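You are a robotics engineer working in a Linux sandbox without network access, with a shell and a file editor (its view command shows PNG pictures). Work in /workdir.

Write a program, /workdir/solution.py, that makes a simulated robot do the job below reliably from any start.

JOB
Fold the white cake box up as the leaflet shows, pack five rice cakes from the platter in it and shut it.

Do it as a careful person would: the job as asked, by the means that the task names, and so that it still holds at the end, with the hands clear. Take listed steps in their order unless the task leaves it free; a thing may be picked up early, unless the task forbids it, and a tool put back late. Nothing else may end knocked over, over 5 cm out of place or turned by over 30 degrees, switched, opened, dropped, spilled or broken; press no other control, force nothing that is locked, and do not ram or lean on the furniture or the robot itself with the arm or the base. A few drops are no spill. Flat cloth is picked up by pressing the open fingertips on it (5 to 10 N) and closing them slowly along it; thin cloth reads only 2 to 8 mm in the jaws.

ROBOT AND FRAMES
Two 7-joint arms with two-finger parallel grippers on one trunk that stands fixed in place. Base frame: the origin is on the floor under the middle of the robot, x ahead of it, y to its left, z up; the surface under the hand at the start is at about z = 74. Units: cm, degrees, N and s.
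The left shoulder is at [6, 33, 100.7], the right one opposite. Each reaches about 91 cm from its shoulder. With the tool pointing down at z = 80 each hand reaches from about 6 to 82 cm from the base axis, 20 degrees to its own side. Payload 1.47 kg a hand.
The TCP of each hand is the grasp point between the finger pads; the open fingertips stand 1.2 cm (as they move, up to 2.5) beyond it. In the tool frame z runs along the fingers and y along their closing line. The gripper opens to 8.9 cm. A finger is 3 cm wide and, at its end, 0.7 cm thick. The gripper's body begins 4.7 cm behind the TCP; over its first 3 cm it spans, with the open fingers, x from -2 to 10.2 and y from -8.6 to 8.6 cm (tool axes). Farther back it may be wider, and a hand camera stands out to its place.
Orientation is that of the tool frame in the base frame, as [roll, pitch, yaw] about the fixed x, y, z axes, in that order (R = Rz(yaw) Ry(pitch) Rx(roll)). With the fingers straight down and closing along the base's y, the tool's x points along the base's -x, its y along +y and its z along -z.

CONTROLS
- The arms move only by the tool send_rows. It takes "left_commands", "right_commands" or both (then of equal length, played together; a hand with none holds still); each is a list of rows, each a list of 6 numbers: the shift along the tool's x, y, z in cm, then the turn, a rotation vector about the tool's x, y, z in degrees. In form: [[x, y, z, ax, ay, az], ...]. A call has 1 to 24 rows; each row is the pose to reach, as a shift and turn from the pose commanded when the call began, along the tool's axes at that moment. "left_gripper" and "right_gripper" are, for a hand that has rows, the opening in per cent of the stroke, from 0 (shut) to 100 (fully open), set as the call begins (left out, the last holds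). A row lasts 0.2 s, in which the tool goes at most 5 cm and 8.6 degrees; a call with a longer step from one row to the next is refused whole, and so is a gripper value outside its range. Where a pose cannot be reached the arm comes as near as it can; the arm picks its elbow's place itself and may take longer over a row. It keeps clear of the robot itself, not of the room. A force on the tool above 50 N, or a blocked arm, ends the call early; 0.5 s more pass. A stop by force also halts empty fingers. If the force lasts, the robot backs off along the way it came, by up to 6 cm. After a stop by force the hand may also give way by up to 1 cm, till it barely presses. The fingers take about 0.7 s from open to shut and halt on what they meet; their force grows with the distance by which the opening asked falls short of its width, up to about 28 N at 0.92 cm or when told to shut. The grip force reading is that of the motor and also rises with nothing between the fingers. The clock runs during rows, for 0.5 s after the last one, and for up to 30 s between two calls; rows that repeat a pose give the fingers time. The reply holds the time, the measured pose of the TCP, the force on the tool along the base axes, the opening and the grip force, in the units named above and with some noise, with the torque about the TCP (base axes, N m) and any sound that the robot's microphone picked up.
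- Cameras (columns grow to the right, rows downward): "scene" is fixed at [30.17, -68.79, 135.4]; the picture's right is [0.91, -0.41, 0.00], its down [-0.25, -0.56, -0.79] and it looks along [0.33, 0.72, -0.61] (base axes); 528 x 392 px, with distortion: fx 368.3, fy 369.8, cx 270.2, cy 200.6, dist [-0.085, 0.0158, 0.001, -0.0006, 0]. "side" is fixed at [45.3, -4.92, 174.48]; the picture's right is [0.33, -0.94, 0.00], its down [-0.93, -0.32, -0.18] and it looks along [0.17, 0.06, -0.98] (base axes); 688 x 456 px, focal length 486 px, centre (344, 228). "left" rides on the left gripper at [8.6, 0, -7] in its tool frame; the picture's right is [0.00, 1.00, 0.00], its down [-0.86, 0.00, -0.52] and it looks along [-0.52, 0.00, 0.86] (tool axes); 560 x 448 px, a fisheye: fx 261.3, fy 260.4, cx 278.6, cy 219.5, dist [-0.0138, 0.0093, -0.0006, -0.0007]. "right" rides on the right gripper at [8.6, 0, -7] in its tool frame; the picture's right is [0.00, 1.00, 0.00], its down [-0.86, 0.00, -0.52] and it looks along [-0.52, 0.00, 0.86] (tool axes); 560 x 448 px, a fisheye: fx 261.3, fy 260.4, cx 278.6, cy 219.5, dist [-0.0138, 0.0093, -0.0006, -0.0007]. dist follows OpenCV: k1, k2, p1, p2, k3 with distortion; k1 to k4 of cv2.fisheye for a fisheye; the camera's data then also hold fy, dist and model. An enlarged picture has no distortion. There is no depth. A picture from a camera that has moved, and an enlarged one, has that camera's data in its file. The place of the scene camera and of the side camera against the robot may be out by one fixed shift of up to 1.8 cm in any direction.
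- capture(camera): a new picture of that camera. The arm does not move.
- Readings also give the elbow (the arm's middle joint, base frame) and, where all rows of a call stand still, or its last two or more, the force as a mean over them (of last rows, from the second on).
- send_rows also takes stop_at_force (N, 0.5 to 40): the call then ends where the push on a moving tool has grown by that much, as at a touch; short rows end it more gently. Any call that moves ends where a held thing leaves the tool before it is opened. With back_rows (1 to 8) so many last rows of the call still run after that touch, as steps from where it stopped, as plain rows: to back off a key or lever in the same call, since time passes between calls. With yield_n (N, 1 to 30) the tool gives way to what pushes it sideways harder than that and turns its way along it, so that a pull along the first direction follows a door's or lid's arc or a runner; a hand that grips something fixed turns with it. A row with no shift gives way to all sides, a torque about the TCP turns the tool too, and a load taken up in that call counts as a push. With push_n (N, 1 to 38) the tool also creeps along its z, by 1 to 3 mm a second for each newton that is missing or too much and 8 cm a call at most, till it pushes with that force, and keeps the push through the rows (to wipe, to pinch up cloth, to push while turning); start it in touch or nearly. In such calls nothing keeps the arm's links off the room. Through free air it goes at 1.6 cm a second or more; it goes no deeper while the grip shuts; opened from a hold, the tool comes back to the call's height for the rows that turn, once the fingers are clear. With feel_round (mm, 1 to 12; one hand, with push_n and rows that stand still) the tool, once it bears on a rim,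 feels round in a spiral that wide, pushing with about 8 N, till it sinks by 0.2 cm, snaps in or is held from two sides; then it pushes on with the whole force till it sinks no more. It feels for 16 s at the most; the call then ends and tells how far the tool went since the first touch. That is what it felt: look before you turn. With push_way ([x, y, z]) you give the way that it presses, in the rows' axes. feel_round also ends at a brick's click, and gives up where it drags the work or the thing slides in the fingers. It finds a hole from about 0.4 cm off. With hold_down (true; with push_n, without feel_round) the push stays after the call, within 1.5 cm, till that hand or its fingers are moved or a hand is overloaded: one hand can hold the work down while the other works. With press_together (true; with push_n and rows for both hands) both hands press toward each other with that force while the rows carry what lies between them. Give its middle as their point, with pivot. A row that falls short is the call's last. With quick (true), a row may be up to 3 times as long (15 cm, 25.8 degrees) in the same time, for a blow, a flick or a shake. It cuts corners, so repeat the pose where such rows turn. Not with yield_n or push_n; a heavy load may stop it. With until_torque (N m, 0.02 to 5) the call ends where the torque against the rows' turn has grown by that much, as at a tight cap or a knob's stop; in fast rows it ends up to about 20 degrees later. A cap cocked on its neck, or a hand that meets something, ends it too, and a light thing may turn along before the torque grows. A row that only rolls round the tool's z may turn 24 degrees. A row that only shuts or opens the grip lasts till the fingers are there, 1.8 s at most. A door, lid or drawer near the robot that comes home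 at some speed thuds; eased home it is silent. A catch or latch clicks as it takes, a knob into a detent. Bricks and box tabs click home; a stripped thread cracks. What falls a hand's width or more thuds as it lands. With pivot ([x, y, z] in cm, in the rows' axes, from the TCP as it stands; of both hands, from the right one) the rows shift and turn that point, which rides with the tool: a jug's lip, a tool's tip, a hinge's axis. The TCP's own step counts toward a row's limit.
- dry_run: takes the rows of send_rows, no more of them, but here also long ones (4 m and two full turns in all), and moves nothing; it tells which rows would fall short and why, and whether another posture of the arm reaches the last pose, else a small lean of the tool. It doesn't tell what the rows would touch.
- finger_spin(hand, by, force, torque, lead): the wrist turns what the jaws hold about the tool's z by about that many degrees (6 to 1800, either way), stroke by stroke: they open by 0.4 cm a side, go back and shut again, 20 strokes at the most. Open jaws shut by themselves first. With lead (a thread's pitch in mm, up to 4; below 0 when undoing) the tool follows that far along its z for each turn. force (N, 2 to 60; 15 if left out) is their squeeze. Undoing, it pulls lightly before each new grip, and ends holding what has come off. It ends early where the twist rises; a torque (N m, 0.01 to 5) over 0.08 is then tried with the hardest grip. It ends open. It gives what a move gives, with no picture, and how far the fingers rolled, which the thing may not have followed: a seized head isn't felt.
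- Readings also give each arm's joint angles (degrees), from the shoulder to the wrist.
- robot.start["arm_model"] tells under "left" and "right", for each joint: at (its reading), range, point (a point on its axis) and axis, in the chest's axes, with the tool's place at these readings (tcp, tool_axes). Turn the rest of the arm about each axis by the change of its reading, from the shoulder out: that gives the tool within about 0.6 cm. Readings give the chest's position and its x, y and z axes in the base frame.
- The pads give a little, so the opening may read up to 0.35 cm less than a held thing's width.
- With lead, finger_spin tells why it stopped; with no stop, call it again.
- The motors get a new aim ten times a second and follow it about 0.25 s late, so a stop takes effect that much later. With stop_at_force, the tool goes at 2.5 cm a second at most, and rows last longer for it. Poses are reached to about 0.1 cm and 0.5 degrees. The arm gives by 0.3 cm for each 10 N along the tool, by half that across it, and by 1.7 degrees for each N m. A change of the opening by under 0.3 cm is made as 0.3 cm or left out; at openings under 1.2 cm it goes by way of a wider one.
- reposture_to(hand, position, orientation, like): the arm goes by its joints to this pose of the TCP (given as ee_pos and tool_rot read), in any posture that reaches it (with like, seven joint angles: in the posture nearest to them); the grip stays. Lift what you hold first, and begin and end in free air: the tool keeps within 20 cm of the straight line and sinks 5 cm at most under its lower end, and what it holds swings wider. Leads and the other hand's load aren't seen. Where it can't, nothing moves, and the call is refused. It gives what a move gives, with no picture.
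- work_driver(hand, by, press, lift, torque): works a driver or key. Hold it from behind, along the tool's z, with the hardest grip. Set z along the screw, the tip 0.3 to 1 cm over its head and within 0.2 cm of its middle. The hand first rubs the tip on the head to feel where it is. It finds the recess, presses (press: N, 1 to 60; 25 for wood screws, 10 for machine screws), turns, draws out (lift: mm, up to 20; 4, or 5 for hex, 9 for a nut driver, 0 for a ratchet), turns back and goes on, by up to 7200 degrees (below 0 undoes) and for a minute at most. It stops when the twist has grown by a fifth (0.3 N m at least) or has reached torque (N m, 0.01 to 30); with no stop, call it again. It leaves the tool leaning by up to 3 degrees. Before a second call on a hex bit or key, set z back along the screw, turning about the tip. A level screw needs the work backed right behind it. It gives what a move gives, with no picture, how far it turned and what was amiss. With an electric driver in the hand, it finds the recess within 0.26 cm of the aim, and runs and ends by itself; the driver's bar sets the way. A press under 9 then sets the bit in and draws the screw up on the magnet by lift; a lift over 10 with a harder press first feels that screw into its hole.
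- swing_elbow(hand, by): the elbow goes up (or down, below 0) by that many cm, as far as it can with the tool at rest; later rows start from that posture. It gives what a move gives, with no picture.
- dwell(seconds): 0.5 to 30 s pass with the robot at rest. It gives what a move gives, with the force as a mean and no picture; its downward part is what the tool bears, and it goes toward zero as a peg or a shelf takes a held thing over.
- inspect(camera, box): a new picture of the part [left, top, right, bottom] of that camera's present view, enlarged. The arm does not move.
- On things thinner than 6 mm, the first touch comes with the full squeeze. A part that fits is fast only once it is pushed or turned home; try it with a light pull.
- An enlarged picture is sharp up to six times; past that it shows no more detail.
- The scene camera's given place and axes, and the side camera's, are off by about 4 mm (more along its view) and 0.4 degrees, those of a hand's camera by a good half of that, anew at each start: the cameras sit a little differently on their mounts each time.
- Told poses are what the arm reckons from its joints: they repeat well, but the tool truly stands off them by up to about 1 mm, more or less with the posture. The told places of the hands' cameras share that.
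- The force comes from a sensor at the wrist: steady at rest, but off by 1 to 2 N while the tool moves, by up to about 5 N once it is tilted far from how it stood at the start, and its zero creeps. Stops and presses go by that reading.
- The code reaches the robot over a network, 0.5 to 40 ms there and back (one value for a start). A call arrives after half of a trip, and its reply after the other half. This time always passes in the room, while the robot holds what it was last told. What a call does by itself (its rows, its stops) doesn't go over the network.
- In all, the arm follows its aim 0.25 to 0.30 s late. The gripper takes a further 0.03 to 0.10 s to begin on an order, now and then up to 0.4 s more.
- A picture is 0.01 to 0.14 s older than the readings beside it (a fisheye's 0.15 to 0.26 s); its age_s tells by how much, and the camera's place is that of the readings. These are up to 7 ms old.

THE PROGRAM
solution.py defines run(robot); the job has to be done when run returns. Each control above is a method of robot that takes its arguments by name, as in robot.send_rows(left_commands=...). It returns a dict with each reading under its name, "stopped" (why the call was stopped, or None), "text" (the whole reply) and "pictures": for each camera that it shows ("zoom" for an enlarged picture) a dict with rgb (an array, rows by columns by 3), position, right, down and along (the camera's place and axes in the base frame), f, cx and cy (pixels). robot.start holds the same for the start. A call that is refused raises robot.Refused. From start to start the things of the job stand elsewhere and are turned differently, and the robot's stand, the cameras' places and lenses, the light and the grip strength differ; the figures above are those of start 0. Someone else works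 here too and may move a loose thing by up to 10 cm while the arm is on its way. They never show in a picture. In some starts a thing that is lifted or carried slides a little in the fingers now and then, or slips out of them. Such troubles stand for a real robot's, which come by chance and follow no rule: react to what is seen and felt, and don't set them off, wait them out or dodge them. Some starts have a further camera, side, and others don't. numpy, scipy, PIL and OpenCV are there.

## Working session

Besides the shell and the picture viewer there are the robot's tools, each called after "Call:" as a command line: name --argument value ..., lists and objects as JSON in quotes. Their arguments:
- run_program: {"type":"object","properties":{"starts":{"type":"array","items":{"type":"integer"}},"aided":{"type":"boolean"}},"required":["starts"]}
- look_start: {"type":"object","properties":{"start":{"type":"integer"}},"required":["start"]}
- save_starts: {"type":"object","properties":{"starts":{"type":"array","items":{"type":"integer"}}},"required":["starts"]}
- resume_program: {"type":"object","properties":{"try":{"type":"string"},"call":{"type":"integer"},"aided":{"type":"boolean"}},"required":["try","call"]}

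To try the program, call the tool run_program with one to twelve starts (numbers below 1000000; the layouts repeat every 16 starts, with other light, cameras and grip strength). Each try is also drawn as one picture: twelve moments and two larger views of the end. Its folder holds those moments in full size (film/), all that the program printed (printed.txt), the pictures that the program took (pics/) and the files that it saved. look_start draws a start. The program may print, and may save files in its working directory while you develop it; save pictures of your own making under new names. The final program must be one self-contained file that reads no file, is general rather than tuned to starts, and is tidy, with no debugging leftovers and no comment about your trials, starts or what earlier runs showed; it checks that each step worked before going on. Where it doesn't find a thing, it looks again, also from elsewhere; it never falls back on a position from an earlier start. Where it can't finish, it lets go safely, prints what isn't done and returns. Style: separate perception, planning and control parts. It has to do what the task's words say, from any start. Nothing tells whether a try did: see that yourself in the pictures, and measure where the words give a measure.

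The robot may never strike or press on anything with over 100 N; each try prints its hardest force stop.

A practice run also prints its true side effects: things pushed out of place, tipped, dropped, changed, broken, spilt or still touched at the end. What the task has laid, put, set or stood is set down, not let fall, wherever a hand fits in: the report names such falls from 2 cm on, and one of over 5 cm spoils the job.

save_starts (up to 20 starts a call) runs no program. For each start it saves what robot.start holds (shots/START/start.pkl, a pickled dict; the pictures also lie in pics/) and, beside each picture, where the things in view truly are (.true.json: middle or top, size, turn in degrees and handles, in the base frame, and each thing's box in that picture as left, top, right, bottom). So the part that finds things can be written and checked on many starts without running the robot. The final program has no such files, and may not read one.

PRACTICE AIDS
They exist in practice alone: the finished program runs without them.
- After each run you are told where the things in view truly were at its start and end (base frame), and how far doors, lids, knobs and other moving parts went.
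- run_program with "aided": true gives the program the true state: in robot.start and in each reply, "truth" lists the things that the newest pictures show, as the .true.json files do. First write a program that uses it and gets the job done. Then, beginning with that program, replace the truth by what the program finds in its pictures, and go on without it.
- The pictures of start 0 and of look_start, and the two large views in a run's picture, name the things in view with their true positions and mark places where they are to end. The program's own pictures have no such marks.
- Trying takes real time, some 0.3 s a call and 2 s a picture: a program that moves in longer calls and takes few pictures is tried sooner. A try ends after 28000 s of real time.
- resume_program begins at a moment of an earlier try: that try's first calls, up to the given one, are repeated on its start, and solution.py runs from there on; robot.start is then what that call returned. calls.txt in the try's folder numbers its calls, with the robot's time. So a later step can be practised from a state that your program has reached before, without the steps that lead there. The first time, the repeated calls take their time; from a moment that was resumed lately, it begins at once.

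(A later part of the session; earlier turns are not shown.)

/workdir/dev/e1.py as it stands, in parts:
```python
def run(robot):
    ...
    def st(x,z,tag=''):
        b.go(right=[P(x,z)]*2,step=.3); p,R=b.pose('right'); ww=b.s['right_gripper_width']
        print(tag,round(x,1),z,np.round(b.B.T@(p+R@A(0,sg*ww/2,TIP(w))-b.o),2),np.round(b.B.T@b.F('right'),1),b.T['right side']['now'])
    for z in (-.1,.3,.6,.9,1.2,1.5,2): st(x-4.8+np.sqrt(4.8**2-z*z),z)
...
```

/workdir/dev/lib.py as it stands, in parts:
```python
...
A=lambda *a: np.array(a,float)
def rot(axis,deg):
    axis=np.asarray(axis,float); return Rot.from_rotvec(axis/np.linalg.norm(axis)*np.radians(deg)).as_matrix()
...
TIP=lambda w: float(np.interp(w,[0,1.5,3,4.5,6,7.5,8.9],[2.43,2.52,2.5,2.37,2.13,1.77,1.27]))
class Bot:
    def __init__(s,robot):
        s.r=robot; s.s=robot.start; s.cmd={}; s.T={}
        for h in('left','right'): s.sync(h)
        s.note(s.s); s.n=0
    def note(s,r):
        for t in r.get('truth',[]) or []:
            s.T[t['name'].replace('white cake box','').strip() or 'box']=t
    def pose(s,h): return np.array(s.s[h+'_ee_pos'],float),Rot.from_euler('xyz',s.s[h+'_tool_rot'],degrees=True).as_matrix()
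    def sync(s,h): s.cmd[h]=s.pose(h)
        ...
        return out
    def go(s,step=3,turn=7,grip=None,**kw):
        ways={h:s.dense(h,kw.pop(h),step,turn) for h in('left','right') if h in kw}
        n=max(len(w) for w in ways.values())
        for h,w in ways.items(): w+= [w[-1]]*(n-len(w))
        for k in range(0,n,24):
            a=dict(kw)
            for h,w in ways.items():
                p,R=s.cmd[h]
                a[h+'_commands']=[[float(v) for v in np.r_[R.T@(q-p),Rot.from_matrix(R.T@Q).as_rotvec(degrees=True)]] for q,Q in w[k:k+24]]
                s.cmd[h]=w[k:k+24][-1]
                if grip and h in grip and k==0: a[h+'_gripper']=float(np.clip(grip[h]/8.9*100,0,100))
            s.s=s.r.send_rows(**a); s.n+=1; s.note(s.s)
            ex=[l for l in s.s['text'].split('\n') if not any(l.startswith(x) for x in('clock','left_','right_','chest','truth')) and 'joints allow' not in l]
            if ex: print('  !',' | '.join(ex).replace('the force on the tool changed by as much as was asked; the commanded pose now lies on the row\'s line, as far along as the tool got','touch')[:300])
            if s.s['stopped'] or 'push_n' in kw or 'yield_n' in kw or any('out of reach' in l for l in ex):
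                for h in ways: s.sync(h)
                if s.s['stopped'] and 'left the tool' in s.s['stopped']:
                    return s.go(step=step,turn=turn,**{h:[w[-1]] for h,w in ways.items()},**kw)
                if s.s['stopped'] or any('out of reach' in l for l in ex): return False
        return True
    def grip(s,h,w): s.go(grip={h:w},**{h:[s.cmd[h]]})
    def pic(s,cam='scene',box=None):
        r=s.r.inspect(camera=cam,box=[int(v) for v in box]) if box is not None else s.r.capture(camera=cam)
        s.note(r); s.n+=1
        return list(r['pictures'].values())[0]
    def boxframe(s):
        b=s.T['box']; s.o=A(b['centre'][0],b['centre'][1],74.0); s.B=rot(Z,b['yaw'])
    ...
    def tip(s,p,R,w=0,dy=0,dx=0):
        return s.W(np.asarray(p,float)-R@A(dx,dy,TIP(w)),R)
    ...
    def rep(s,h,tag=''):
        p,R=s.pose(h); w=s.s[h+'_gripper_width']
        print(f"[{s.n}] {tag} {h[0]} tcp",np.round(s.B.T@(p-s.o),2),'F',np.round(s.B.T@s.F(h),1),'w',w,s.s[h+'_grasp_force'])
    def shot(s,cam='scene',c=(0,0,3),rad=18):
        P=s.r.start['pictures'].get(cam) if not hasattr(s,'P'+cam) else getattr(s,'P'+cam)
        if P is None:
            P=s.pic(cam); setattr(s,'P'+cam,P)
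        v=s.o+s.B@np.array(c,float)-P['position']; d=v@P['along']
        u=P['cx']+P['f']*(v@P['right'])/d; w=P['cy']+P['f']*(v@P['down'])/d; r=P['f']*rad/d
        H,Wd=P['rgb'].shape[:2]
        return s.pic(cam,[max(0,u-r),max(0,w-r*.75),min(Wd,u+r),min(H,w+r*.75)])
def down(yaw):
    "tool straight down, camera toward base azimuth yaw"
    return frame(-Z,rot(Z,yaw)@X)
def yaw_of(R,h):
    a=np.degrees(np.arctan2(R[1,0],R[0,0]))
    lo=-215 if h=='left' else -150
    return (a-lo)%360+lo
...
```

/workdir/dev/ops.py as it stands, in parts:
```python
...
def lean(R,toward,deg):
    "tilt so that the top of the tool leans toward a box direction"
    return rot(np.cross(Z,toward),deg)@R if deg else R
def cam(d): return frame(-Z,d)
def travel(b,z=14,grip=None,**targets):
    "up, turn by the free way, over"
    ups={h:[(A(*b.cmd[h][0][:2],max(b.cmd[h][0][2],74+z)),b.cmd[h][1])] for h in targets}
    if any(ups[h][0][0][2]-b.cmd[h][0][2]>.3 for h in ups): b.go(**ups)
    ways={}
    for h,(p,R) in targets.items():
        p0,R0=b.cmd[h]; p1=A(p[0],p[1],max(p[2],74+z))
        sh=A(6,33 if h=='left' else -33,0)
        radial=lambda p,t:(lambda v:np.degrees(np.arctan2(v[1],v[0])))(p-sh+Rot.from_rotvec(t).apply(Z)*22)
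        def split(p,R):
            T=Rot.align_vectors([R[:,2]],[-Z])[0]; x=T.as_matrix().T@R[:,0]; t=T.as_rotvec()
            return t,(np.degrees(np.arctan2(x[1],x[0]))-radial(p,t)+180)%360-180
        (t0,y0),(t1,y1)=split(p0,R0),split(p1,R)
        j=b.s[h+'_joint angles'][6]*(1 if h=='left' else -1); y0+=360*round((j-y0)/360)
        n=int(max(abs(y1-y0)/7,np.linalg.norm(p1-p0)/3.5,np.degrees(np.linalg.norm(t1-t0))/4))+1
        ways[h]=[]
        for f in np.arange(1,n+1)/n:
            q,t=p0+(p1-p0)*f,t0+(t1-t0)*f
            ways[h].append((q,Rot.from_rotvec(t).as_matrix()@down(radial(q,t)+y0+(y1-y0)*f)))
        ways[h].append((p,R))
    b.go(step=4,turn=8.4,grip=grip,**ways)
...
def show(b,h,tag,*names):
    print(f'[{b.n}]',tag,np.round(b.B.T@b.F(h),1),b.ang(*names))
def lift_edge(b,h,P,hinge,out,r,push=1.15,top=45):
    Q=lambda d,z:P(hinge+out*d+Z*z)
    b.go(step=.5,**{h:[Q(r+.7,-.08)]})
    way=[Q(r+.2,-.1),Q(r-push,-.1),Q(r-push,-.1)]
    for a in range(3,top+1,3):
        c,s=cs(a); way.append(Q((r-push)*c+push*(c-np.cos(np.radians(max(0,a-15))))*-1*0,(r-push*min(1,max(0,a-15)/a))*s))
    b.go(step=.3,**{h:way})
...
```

View /workdir/pics/leaf.png

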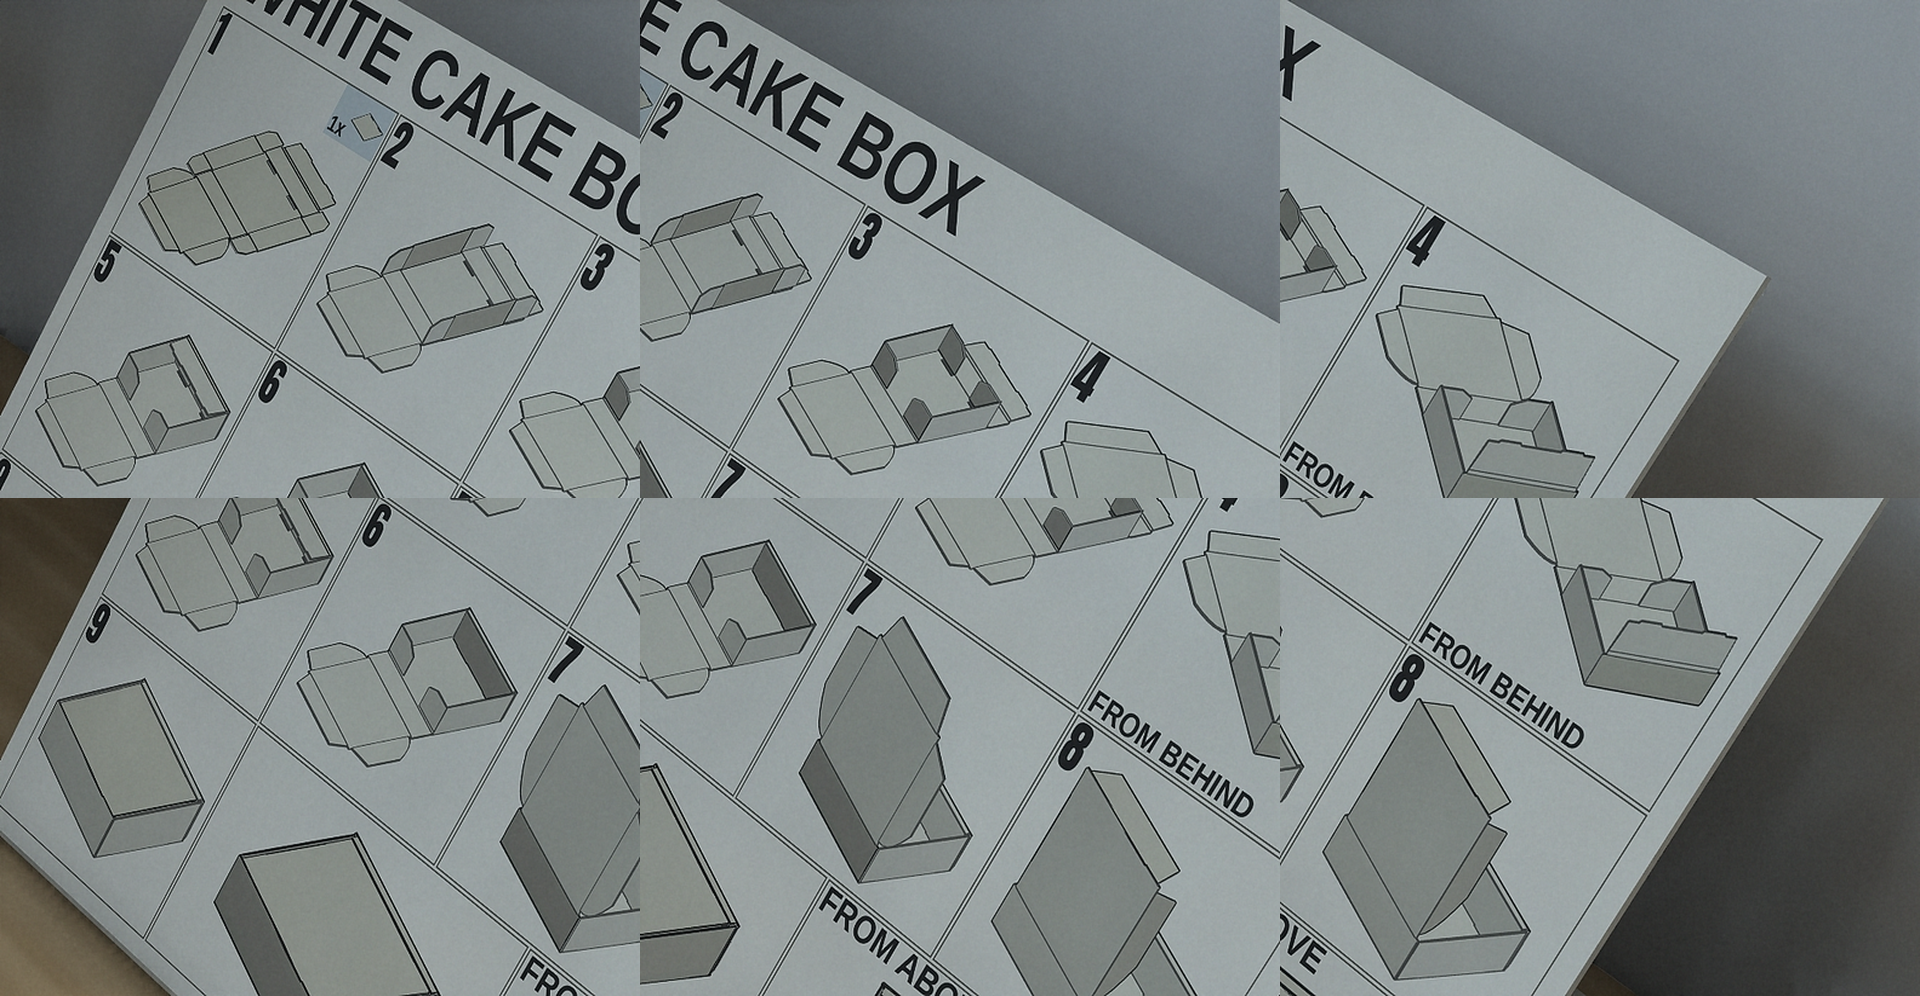

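View /workdir/pics/sheet_right.png

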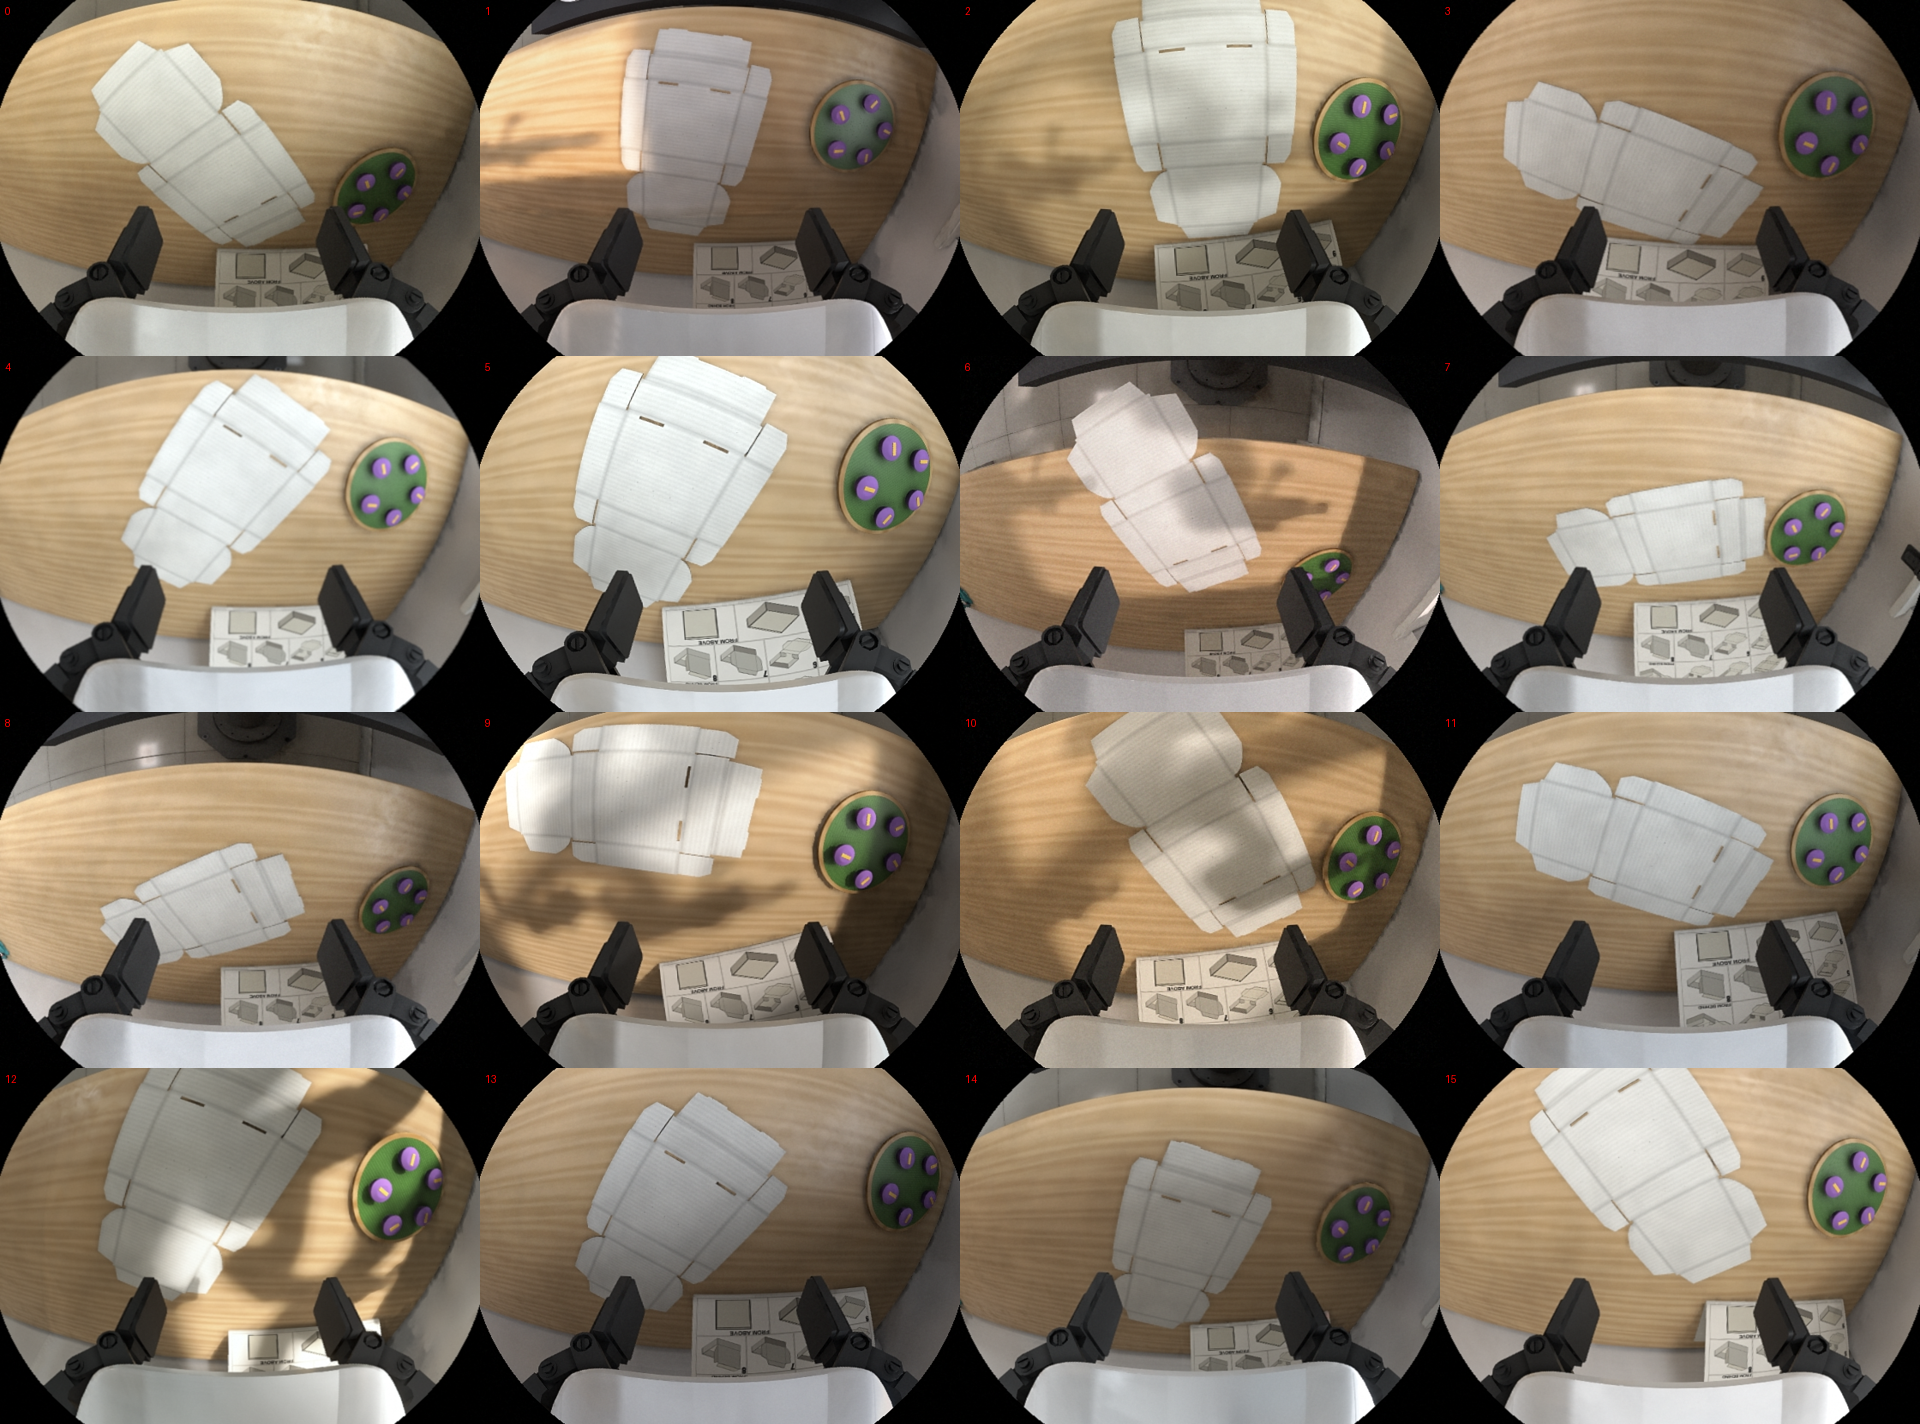

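```bash
cd /workdir; python3 - <<'E'
import re
s=open('dev/lib.py').read()
old=s[s.index("            ex=[l for l"):s.index("        return True\n    def grip")]
new='''            ex=[l for l in s.s['text'].split('\\n') if not any(l.startswith(x) for x in('clock','left_','right_','chest','truth')) and 'joints allow' not in l and 'so far' not in l]
            if ex and not quiet: print(f'  !{s.n}',' | '.join(ex).replace('the force on the tool changed by as much as was asked; the commanded pose now lies on the row\\'s line, as far along as the tool got','touch')[:260])
            short=any('out of reach' in l for l in ex)
            if s.s['stopped'] or short:
                for h in ways: s.sync(h)
                if s.s['stopped'] and 'left the tool' in s.s['stopped']:
                    return s.go(step=step,turn=turn,**{h:[w[-1]] for h,w in ways.items()},**kw)
                if not ok and not ('stop_at_force' in kw and not short): raise Fail(s.s['stopped'] or 'short')
                return False
'''
s=s.replace(old,new).replace("def go(s,step=3,turn=7,grip=None,**kw)","def go(s,step=3,turn=7,grip=None,ok=False,quiet=False,**kw)").replace("class Bot:","class Fail(Exception): pass\nclass Bot:")
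s=s.replace("'w',w,s.s[h+'_grasp_force'])","'T',np.round(s.B.T@np.array(s.s[h+'_ft_torque']),2),'w',w,s.s[h+'_grasp_force'])")
open('dev/lib.py','w').write(s)
s=open('dev/ops.py').read()
s=s[:s.index('def lift_edge')]
s=s.replace("    if any(ups[h][0][0][2]-b.cmd[h][0][2]>.3 for h in ups): b.go(**ups)\n","    if any(ups[h][0][0][2]-b.cmd[h][0][2]>.3 for h in ups):\n        b.go(**ups)\n        for h in ups: b.sync(h)\n")
s+='''
def about(b,pose,point,axis,deg):
    "pose turned about a line given in the box frame"
    M=rot(b.B@np.asarray(axis,float),deg); c=b.o+b.B@np.asarray(point,float)
    return c+M@(pose[0]-c),M@pose[1]
def pushgo(b,h,way,n=30,**kw):
    return b.go(push_n=n,hold_down=True,push_way=list(b.cmd[h][1].T@-Z),**{h:way},**kw)
'''
open('dev/ops.py','w').write(s)
E
cat > dev/e5.py <<'E'
def run(robot):
    b=Bot(robot); b.boxframe(); h='right'; nm='right side'
    w=7.3; out=X
    R=lean(cam(-Y),out,1.5); sg=np.sign(R[:,1]@out)
    P=lambda x,z:b.tip(A(x,0,z),R,w=w,dy=sg*w/2)
    travel(b,right=P(13.9,.6),grip={h:w}); b.rep(h,'above')
    pushgo(b,h,[b.cmd[h]]*5); b.rep(h,'pressed')
    pushgo(b,h,[b.cmd[h]]*5,grip={h:5.6}); b.rep(h,'closed'); b.pic(h); show(b,h,'',nm)
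    for k in range(4):
        pushgo(b,h,[about(b,b.cmd[h],A(6.8,0,.9),Y,-10)],turn=2); b.rep(h,'turn'); b.pic(h); show(b,h,'',nm)
    b.shot(c=(8,0,3),rad=12)
    b.go(grip={h:7},right=[b.cmd[h]]*3); b.pic(h); show(b,h,'open',nm)
E
dev/mk dev/ops.py dev/e5.py
```

```text
(no output)
```

Call:
run_program --starts '[7]' --aided true

```text
start 7: the program ran to its end; ended at 17 s after 16 calls; force stops 0; side effects: cake box is still touched; picture: runs/020_start7/film.png
truly, at the start (base frame, cm): white cake box middle [56.7, -8.0, 74.1], turned -169.0 degrees; rice cake middle [51.6, 15.8, 76.1], turned -143.0 degrees; white cake box inside top [56.7, -8.1, 74.3], turned -169.0 degrees; rice cake middle [47.1, 22.6, 76.1], turned 150.0 degrees; rice cake middle [52.2, 28.9, 76.1], turned 83.0 degrees; rice cake middle [59.8, 26.1, 76.1], turned 16.0 degrees; rice cake middle [59.4, 18.0, 76.1], turned -76.0 degrees; platter middle [54.0, 22.3, 74.5], turned -164.0 degrees; white cake box right side middle [45.8, -10.0, 74.1], turned to -0.0 degrees (shut 90.0, open 0.0); white cake box right front ear middle [43.8, 0.6, 74.1], turned to -0.0 degrees (shut 90.0, open 0.0); white cake box inner wall middle [53.7, 7.8, 74.1], turned to -0.0 degrees (shut 90.0, open 0.0); white cake box right back ear middle [47.8, -20.3, 74.1], turned to 0.0 degrees (shut 90.0, open 0.0); white cake box wall top middle [54.2, 5.1, 74.1], turned to -0.0 degrees (shut 90.0, open 0.0); white cake box front wall middle [54.7, 2.4, 74.1], turned to -0.0 degrees (shut 90.0, open 0.0); white cake box back wall middle [58.6, -18.4, 74.1], turned to -0.0 degrees (shut 90.0, open 0.0); white cake box right lid wing middle [50.7, -30.4, 74.1], turned to 0.0 degrees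 (shut 90.0, open 0.0)
truly, at the end (base frame, cm): white cake box middle [58.2, -7.6, 74.1], turned -170.0 degrees; rice cake middle [51.6, 15.8, 76.1], turned -143.0 degrees; white cake box inside top [58.3, -7.7, 74.3], turned -170.0 degrees; rice cake middle [47.1, 22.6, 76.1], turned 150.0 degrees; rice cake middle [52.2, 28.9, 76.1], turned 83.0 degrees; rice cake middle [59.8, 26.1, 76.1], turned 16.0 degrees; rice cake middle [59.4, 18.0, 76.1], turned -76.0 degrees; white cake box right side middle [47.3, -9.5, 74.3], turned to 3.5 degrees (shut 90.0, open 0.0); white cake box right back ear middle [49.2, -19.8, 74.3], turned to 0.3 degrees (shut 90.0, open 0.0); white cake box right front ear middle [45.5, 1.1, 74.3], turned to 0.2 degrees (shut 90.0, open 0.0); white cake box back wall middle [60.1, -18.0, 74.1], turned to 0.1 degrees (shut 90.0, open 0.0); white cake box front wall middle [56.4, 2.9, 74.2], turned to 0.2 degrees (shut 90.0, open 0.0); white cake box wall top middle [55.9, 5.6, 74.2], turned to -0.0 degrees (shut 90.0, open 0.0); white cake box inner wall middle [55.5, 8.2, 74.2], turned to 0.0 degrees (shut 90.0, open 0.0); white cake box right lid wing middle [51.9, -29.9, 74.2], turned to 0.0 degrees (shut 90.0, open 0.0); white cake box left side middle [69.1, -5.6, 74.2], turned to 0.2 degrees (shut 90.0, open 0.0)
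truly, parts that move: white cake box right side turns from 90 (shut) to 0 (open) degrees: -0 at the start, -0 to 10 on the way, 3.5 at the end; white cake box right front ear turns from 90 (shut) to 0 (open) degrees: -0 at the start, -0 to 0.2 on the way, 0.2 at the end; white cake box inner wall turns from 90 (shut) to 0 (open) degrees: -0 at the start, -0 to -0 on the way, 0 at the end; white cake box right back ear turns from 90 (shut) to 0 (open) degrees: 0 at the start, 0 to 0.3 on the way, 0.3 at the end; white cake box wall top turns from 90 (shut) to 0 (open) degrees: -0 at the start, -0 to -0 on the way, -0 at the end; white cake box front wall turns from 90 (shut) to 0 (open) degrees: -0 at the start, -0 to 0.3 on the way, 0.2 at the end; white cake box back wall turns from 90 (shut) to 0 (open) degrees: -0 at the start, -0 to 0.1 on the way, 0.1 at the end; white cake box right lid wing turns from 90 (shut) to 0 (open) degrees: 0 at the start, 0 to 0 on the way, 0 at the end
[1] above r tcp [10.29 -0.06  2.52] F [-0.  -0.1  0.2] T [ 0.02 -0.01  0.  ] w 7.28 0.0
[2] pressed r tcp [10.05  0.    1.69] F [ 8.3  3.9 30.4] T [ 0.19 -1.06  0.03] w 7.84 14.6
[3] closed r tcp [10.2  -0.11  2.14] F [10.9  3.2 29.5] T [ 0.17 -0.06 -0.08] w 6.4 23.2
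[4]  [10.9  3.2 29.5] right side=0 box [56.7, -7.9, 74.1] -169.0 tilt 0
[5] turn r tcp [ 9.52 -0.19  2.57] F [10.4  2.6 33.6] T [ 0.01  0.86 -0.05] w 6.24 26.3
[6]  [10.4  2.6 33.6] right side=10 box [57.2, -7.8, 74.1] -170.0 tilt 0
[7] turn r tcp [ 9.28 -0.16  1.85] F [-2.6 -0.8  7.7] T [ 0.    0.07 -0.01] w 5.56 3.2
[8]  [-2.6 -0.8  7.7] right side=2 box [57.4, -7.8, 74.1] -170.0 tilt 0
[9] turn r tcp [ 8.71 -0.15  1.35] F [10.4  3.4 32.8] T [ 0.07  1.19 -0.06] w 5.53 0.0
[10]  [10.4  3.4 32.8] right side=0 box [57.4, -7.8, 74.1] -170.0 tilt 0
  !11 stopped in row 3 (right hand): the held thing left the tool; the commanded pose is now the measured one
[12] turn r tcp [ 8.24 -0.16  2.3 ] F [ 4.5  0.6 25.8] T [ 0.08  0.93 -0.09] w 5.56 0.0
[13]  [ 4.5  0.6 25.8] right side=3 box [57.8, -7.7, 74.1] -170.0 tilt 0
[16] open [12.7  2.2 32.7] right side=4 box [58.2, -7.6, 74.1] -170.0 tilt 0
```

```bash
cd /workdir; cat > dev/arm.py <<'E'
SHOULDER={'left':A(6,33,100.7),'right':A(6,-33,100.7)}
unit=lambda v:v/np.linalg.norm(v)
def posture(h,p,R):
    "elbow, bend of the forearm, wrist, stretch and roll of the arm, elbow up"
    S=SHOULDER[h]; z=R[:,2]; top=p-24.7*z; a=unit(top-S)
    for _ in range(4):
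        u=unit(a-z*(a@z)); W=top-7.6*u; d=np.linalg.norm(W-S); e=(W-S)/d
        up=unit(Z-e*e[2]); k=min(d,64.8); s=(k*k+29.77**2-35.12**2)/(2*k)
        E=S+e*s+up*np.sqrt(max(29.77**2-s*s,0))
        f=unit(W-E); n=np.cross(np.cross(e,up),f)
        a=f*.975-n*.221
    roll=np.degrees(np.arctan2(np.cross(u,R[:,0])@-z,u@R[:,0]))
    return dict(E=E,B=W-34.25*a,W=W,top=top,stretch=d,roll=roll,bend=np.degrees(np.arccos(np.clip(a@z,-1,1))))
def chain(h,p,R):
    "spheres (centre, radius) along forearm, wrist and hand"
    q=posture(h,p,R); line=lambda a,b,n,r:[(a+(b-a)*f,r) for f in np.linspace(0,1,n)]
    T=lambda x,y,z:p+R@A(x,y,z)
    s=line(q['B'],q['W'],10,5)+line(q['W'],q['top'],3,5)+line(q['top'],T(0,0,-15),4,4.5)
    s+=line(T(0,-2,-13),T(0,-2,-7),3,3.6)+line(T(0,2,-13),T(0,2,-7),3,3.6)+[(T(8.6,0,-8),2.3),(T(5,0,-11),2),(T(-4,2,-10),2.5),(T(-4,-2,-10),2.5)]
    return np.array([c for c,r in s]),np.array([r for c,r in s])
def clearance(l,r):
    (a,ra),(b,rb)=chain('left',*l),chain('right',*r)
    D=np.linalg.norm(a[:,None]-b[None],axis=2)-ra[:,None]-rb[None]
    return D.min(),np.unravel_index(D.argmin(),D.shape)
E
cat > dev/e6.py <<'E'
def run(robot):
    import pickle
    b=Bot(robot); b.o=A(0,0,74); b.B=np.eye(3); rng=np.random.default_rng(0)
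    travel(b,left=(A(45,15,88),down(-90)),right=(A(45,-25,88),down(90)))
    out=[]
    for k in range(150):
        c=A(rng.uniform(38,58),rng.uniform(-18,2),78); az=rng.uniform(-10,190); d=rot(Z,az)@X
        P={}
        for h,s in(('left',1),('right',-1)):
            t=rot(Z,az+rng.uniform(-70,70))@X*s
            P[h]=(c+d*s*rng.uniform(3,9),lean(down(rng.uniform(-150,90) if s>0 else rng.uniform(-90,150)),t,rng.choice([0,10,25])))
        a={}
        for h in P:
            p,R=b.cmd[h]; y0=yaw_of(R,h); y1=yaw_of(P[h][1],h)
            mid=((p+P[h][0])/2+A(0,8 if h=='left' else -8,0),down((y0+y1)/2))
            a[h+'_commands']=[[float(v) for v in np.r_[R.T@(q-p),Rot.from_matrix(R.T@Q).as_rotvec(degrees=True)]] for q,Q in (mid,P[h])]
        r=robot.dry_run(**a); out.append((P,r['text']))
        if k<3: print(r['text'][:600], [x for x in r if x not in('text',)])
    pickle.dump(out,open('dry.pkl','wb'))
    for h in('left','right'): print(posture(h,*b.cmd[h]),b.s[h+'_joint angles'],b.s[h+'_elbow'])
E
dev/mk dev/arm.py dev/ops.py dev/e6.py
```

```text
(no output)
```

Call:
run_program --starts '[7]'

```text
start 7: the program ran to its end; ended at 12 s after 152 calls; force stops 0; side effects: none; picture: runs/021_start7/film.png
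truly, at the start (base frame, cm): white cake box middle [56.7, -8.0, 74.1], turned -169.0 degrees; rice cake middle [51.6, 15.8, 76.1], turned -143.0 degrees; white cake box inside top [56.7, -8.1, 74.3], turned -169.0 degrees; rice cake middle [47.1, 22.6, 76.1], turned 150.0 degrees; rice cake middle [52.2, 28.9, 76.1], turned 83.0 degrees; rice cake middle [59.8, 26.1, 76.1], turned 16.0 degrees; rice cake middle [59.4, 18.0, 76.1], turned -76.0 degrees; platter middle [54.0, 22.3, 74.5], turned -164.0 degrees; white cake box right side middle [45.8, -10.0, 74.1], turned to -0.0 degrees (shut 90.0, open 0.0); white cake box right front ear middle [43.8, 0.6, 74.1], turned to -0.0 degrees (shut 90.0, open 0.0); white cake box inner wall middle [53.7, 7.8, 74.1], turned to -0.0 degrees (shut 90.0, open 0.0); white cake box right back ear middle [47.8, -20.3, 74.1], turned to 0.0 degrees (shut 90.0, open 0.0); white cake box wall top middle [54.2, 5.1, 74.1], turned to -0.0 degrees (shut 90.0, open 0.0); white cake box front wall middle [54.7, 2.4, 74.1], turned to -0.0 degrees (shut 90.0, open 0.0); white cake box back wall middle [58.6, -18.4, 74.1], turned to -0.0 degrees (shut 90.0, open 0.0); white cake box right lid wing middle [50.7, -30.4, 74.1], turned to 0.0 degrees (shut 90.0, open 0.0)
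truly, at the end (base frame, cm): white cake box middle [56.7, -8.0, 74.1], turned -169.0 degrees; rice cake middle [51.6, 15.8, 76.1], turned -143.0 degrees; white cake box inside top [56.7, -8.1, 74.3], turned -169.0 degrees; rice cake middle [47.1, 22.6, 76.1], turned 150.0 degrees; rice cake middle [52.2, 28.9, 76.1], turned 83.0 degrees; rice cake middle [59.8, 26.1, 76.1], turned 16.0 degrees; rice cake middle [59.4, 18.0, 76.1], turned -76.0 degrees; white cake box right back ear middle [47.8, -20.3, 74.1], turned to 0.0 degrees (shut 90.0, open 0.0); white cake box right lid wing middle [50.7, -30.4, 74.1], turned to 0.0 degrees (shut 90.0, open 0.0); platter middle [54.0, 22.3, 74.5], turned -164.0 degrees; white cake box inner wall middle [53.7, 7.8, 74.1], turned to -0.0 degrees (shut 90.0, open 0.0); white cake box wall top middle [54.2, 5.1, 74.1], turned to -0.0 degrees (shut 90.0, open 0.0); white cake box right front ear middle [43.8, 0.6, 74.1], turned to -0.0 degrees (shut 90.0, open 0.0); white cake box right side middle [45.8, -10.0, 74.1], turned to -0.0 degrees (shut 90.0, open 0.0); white cake box back wall middle [58.6, -18.4, 74.1], turned to -0.0 degrees (shut 90.0, open 0.0); white cake box lid middle [60.5, -28.2, 74.1], turned to 0.0 degrees (shut 90.0, open 0.0)
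truly, parts that move: white cake box right side turns from 90 (shut) to 0 (open) degrees: -0 at the start, -0 to -0 on the way, -0 at the end; white cake box right front ear turns from 90 (shut) to 0 (open) degrees: -0 at the start, -0 to -0 on the way, -0 at the end; white cake box inner wall turns from 90 (shut) to 0 (open) degrees: -0 at the start, -0 to -0 on the way, -0 at the end; white cake box right back ear turns from 90 (shut) to 0 (open) degrees: 0 at the start, 0 to 0 on the way, 0 at the end; white cake box wall top turns from 90 (shut) to 0 (open) degrees: -0 at the start, -0 to -0 on the way, -0 at the end; white cake box front wall turns from 90 (shut) to 0 (open) degrees: -0 at the start, -0 to -0 on the way, -0 at the end; white cake box back wall turns from 90 (shut) to 0 (open) degrees: -0 at the start, -0 to -0 on the way, -0 at the end; white cake box right lid wing turns from 90 (shut) to 0 (open) degrees: 0 at the start, 0 to 0 on the way, 0 at the end
left hand would fall short: row 2 (row 2: the arm is stretched; short by 1.2 cm and 4.0 degrees; no clear posture reaches the last pose from here; it does with the tool turned by [-5.0, -14.0, -2.0] degrees about the base axes) ['stopped', 'left hand would fall short', 'pictures']
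every row is in reach ['stopped', 'every row is in reach', 'pictures']
every row is in reach ['stopped', 'every row is in reach', 'pictures']
{'E': array([ 10.38786159,  30.97483311, 130.07513012]), 'B': array([ 15.15007845,  28.77688687, 135.79909794]), 'W': array([ 38.09950868,  18.18484215, 112.7       ]), 'top': array([ 45. ,  15. , 112.7]), 'stretch': np.float64(37.33453306945995), 'roll': np.float64(-65.22485943116807), 'bend': np.float64(47.59039149495835)} [-14.3, -0.9, 39.0, 133.0, 0.7, 47.8, -66.0] [10.31, 30.7, 130.1]
{'E': array([  7.84607547, -32.62131785, 130.41029292]), 'B': array([ 13.04551645, -31.55476586, 136.07613487]), 'W': array([ 37.55501948, -26.52717549, 112.7       ]), 'top': array([ 45. , -25. , 112.7]), 'stretch': np.float64(34.374652160905), 'roll': np.float64(78.40782458970891), 'bend': np.float64(46.959520894456475)} [25.4, -6.8, -13.7, 139.7, -2.3, 46.7, -76.6] [8.0, -33.41, 130.4]
```

```bash
cd /workdir; cat > /tmp/a.py <<'E'
exec(open('dev/lib.py').read()); exec(open('dev/arm.py').read())
import pickle,glob
out=pickle.load(open(glob.glob('runs/021_start7/**/dry.pkl',recursive=True)[0],'rb'))
rows=[]
for P,t in out:
    c,ij=clearance(P['left'],P['right']); q={h:posture(h,*P[h]) for h in P}
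    k='meet' if 'other arm' in t else 'str' if 'stretched' in t else 'ok' if 'every' in t else t[:150]
    rows.append((round(c,1),k,tuple(int(i) for i in ij),round(q['left']['stretch'],1),round(q['right']['stretch'],1)))
rows.sort()
print([(r[0],r[1][:4],r[2]) for r in rows if r[0]<8 and r[1]!='str'].__str__().replace('np.float64',''))
print('meet above',[r for r in rows if r[0]>=8 and r[1]=='meet'])
print('str',sorted(float(max(r[3:])) for r in rows if r[1]=='str')); print('ok max',sorted(float(max(r[3:])) for r in rows if r[1]=='ok')[-5:])
print([r for r in rows if r[1] not in('ok','str','meet')])
print([t for P,t in out if 'other arm' in t][:2])
E
python3 /tmp/a.py
```

```text
[((-5.4), 'meet', (12, 5)), ((-5.1), 'meet', (12, 8)), ((-4.6), 'ok', (23, 22)), ((-4.2), 'meet', (23, 18)), ((-4.1), 'meet', (12, 9)), ((-3.7), 'ok', (22, 23)), ((-3.4), 'ok', (23, 19)), ((-3.3), 'ok', (25, 23)), ((-3.2), 'ok', (23, 18)), ((-3.1), 'ok', (23, 23)), ((-3.1), 'ok', (23, 23)), ((-3.0), 'meet', (12, 8)), ((-3.0), 'ok', (23, 23)), ((-3.0), 'ok', (26, 23)), ((-2.9), 'ok', (23, 26)), ((-2.8), 'ok', (23, 21)), ((-2.7), 'meet', (7, 12)), ((-2.6), 'meet', (12, 9)), ((-2.6), 'ok', (25, 25)), ((-2.5), 'ok', (26, 21)), ((-2.5), 'ok', (26, 23)), ((-2.4), 'ok', (19, 23)), ((-2.4), 'ok', (22, 23)), ((-2.3), 'ok', (8, 12)), ((-2.1), 'ok', (23, 22)), ((-1.7), 'ok', (19, 19)), ((-1.7), 'ok', (23, 23)), ((-1.6), 'ok', (23, 23)), ((-1.6), 'ok', (23, 23)), ((-1.6), 'ok', (25, 23)), ((-1.6), 'ok', (25, 23)), ((-1.4), 'meet', (24, 26)), ((-1.4), 'ok', (19, 19)), ((-1.4), 'ok', (23, 22)), ((-1.3), 'ok', (18, 23)), ((-1.3), 'ok', (23, 18)), ((-1.3), 'ok', (23, 23)), ((-1.2), 'ok', (22, 23)), ((-1.2), 'ok', (23, 19)), ((-1.2), 'ok', (23, 22)), ((-1.2), 'ok', (23, 23)), ((-1.2), 'ok', (25, 23)), ((-1.1),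 'meet', (12, 9)), ((-1.1), 'ok', (12, 6)), ((-1.1), 'ok', (20, 20)), ((-1.1), 'ok', (21, 23)), ((-0.9), 'ok', (23, 24)), ((-0.8), 'ok', (23, 21)), ((-0.7), 'ok', (23, 23)), ((-0.7), 'ok', (26, 23)), ((-0.6), 'ok', (26, 24)), ((-0.4), 'ok', (23, 26)), ((-0.4), 'ok', (23, 26)), ((-0.3), 'ok', (23, 26)), ((-0.2), 'ok', (23, 23)), ((-0.2), 'ok', (25, 23)), ((-0.2), 'ok', (25, 23)), ((-0.1), 'ok', (25, 23)), ((0.0), 'ok', (18, 25)), ((0.1), 'ok', (25, 19)), ((0.3), 'ok', (25, 18)), ((0.4), 'ok', (7, 12)), ((0.4), 'ok', (23, 23)), ((0.6), 'ok', (25, 22)), ((0.9), 'ok', (21, 23)), ((0.9), 'ok', (23, 19)), ((1.0), 'ok', (22, 23)), ((1.0), 'ok', (22, 23)), ((1.0), 'ok', (23, 22)), ((1.1), 'ok', (18, 25)), ((1.1), 'ok', (23, 19)), ((1.2), 'ok', (22, 23)), ((1.3), 'ok', (7, 12)), ((1.4), 'ok', (12, 6)), ((1.4), 'ok', (12, 7)), ((1.4), 'ok', (23, 25)), ((1.5), 'ok', (18, 26)), ((1.5), 'ok', (19, 23)), ((1.5), 'ok', (23, 22)), ((1.6), 'ok', (9, 7)), ((1.6), 'ok', (21, 23)), ((1.6), 'ok', (23, 22)), ((1.7), 'ok', (23, 18)), ((1.8), 'ok', (23, 19)), ((1.9), 'ok', (12, 7)), ((1.9), 'ok', (18, 23)), ((1.9), 'ok', (23, 23)), ((2.1), 'ok', (12, 7)), ((2.2), 'ok', (25, 26)), ((2.3), 'ok', (23, 25)), ((2.4), 'ok', (23, 19)), ((2.4), 'ok', (23, 26)), ((2.5), 'ok', (22, 19)), ((2.5), 'ok', (22, 23)), ((2.6), 'ok', (21, 26)), ((2.6), 'ok', (23, 25)), ((2.6), 'ok', (26, 18)), ((2.9), 'ok', (12, 6)), ((2.9), 'ok', (25, 23)), ((3.0), 'ok', (25, 26)), ((3.1), 'ok', (22, 19)), ((3.1), 'ok', (22, 23)), ((3.1), 'ok', (22, 25)), ((3.2), 'ok', (7, 12)), ((3.2), 'ok', (25, 23)), ((3.3), 'ok', (23, 19)), ((3.4), 'ok', (19, 19)), ((3.4), 'ok', (22, 26)), ((3.5), 'ok', (23, 19)), ((3.5), 'ok', (23, 26)), ((3.6), 'ok', (22, 23)), ((3.6), 'ok', (23, 23)), ((3.8), 'ok', (19, 19)), ((3.9), 'ok', (23, 26)), ((4.2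), 'ok', (26, 26)), ((4.4), 'ok', (25, 19)), ((4.5), 'ok', (19, 26)), ((4.5), 'ok', (23, 25)), ((4.5), 'ok', (25, 26)), ((4.6), 'ok', (6, 12)), ((4.6), 'ok', (12, 5)), ((4.7), 'ok', (26, 19)), ((4.9), 'ok', (22, 19)), ((4.9), 'ok', (22, 23)), ((4.9), 'ok', (23, 18)), ((4.9), 'ok', (26, 23)), ((5.0), 'ok', (22, 26)), ((5.3), 'ok', (26, 22)), ((5.4), 'ok', (22, 22)), ((5.6), 'ok', (23, 23)), ((5.8), 'ok', (25, 26)), ((5.9), 'ok', (25, 21)), ((6.2), 'ok', (22, 19)), ((6.4), 'ok', (23, 26)), ((6.5), 'ok', (22, 23)), ((6.8), 'ok', (23, 19)), ((6.9), 'ok', (22, 22)), ((7.4), 'ok', (22, 19)), ((7.9), 'ok', (23, 22))]
meet above []
str [65.8, 66.1, 66.2, 66.2, 66.9, 67.1, 67.5, 78.7]
ok max [62.1, 62.2, 62.5, 63.3, 63.5]
[]
['left hand would fall short: row 2 (row 2: the arm would meet the other arm; short by 3.7 cm and 6.0 degrees; no clear posture reaches the last pose from here; it does with the tool turned by [14.0, -5.0, 2.0] degrees about the base axes)', 'left hand would fall short: row 2 (row 2: the arm would meet the other arm; short by 2.4 cm and 15.0 degrees; another posture of the arm reaches the last pose)\nright hand would fall short: row 2 (row 2: the arm would meet the other arm; short by 4.9 cm and 5.0 degrees; another posture of the arm reaches the last pose)']
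```

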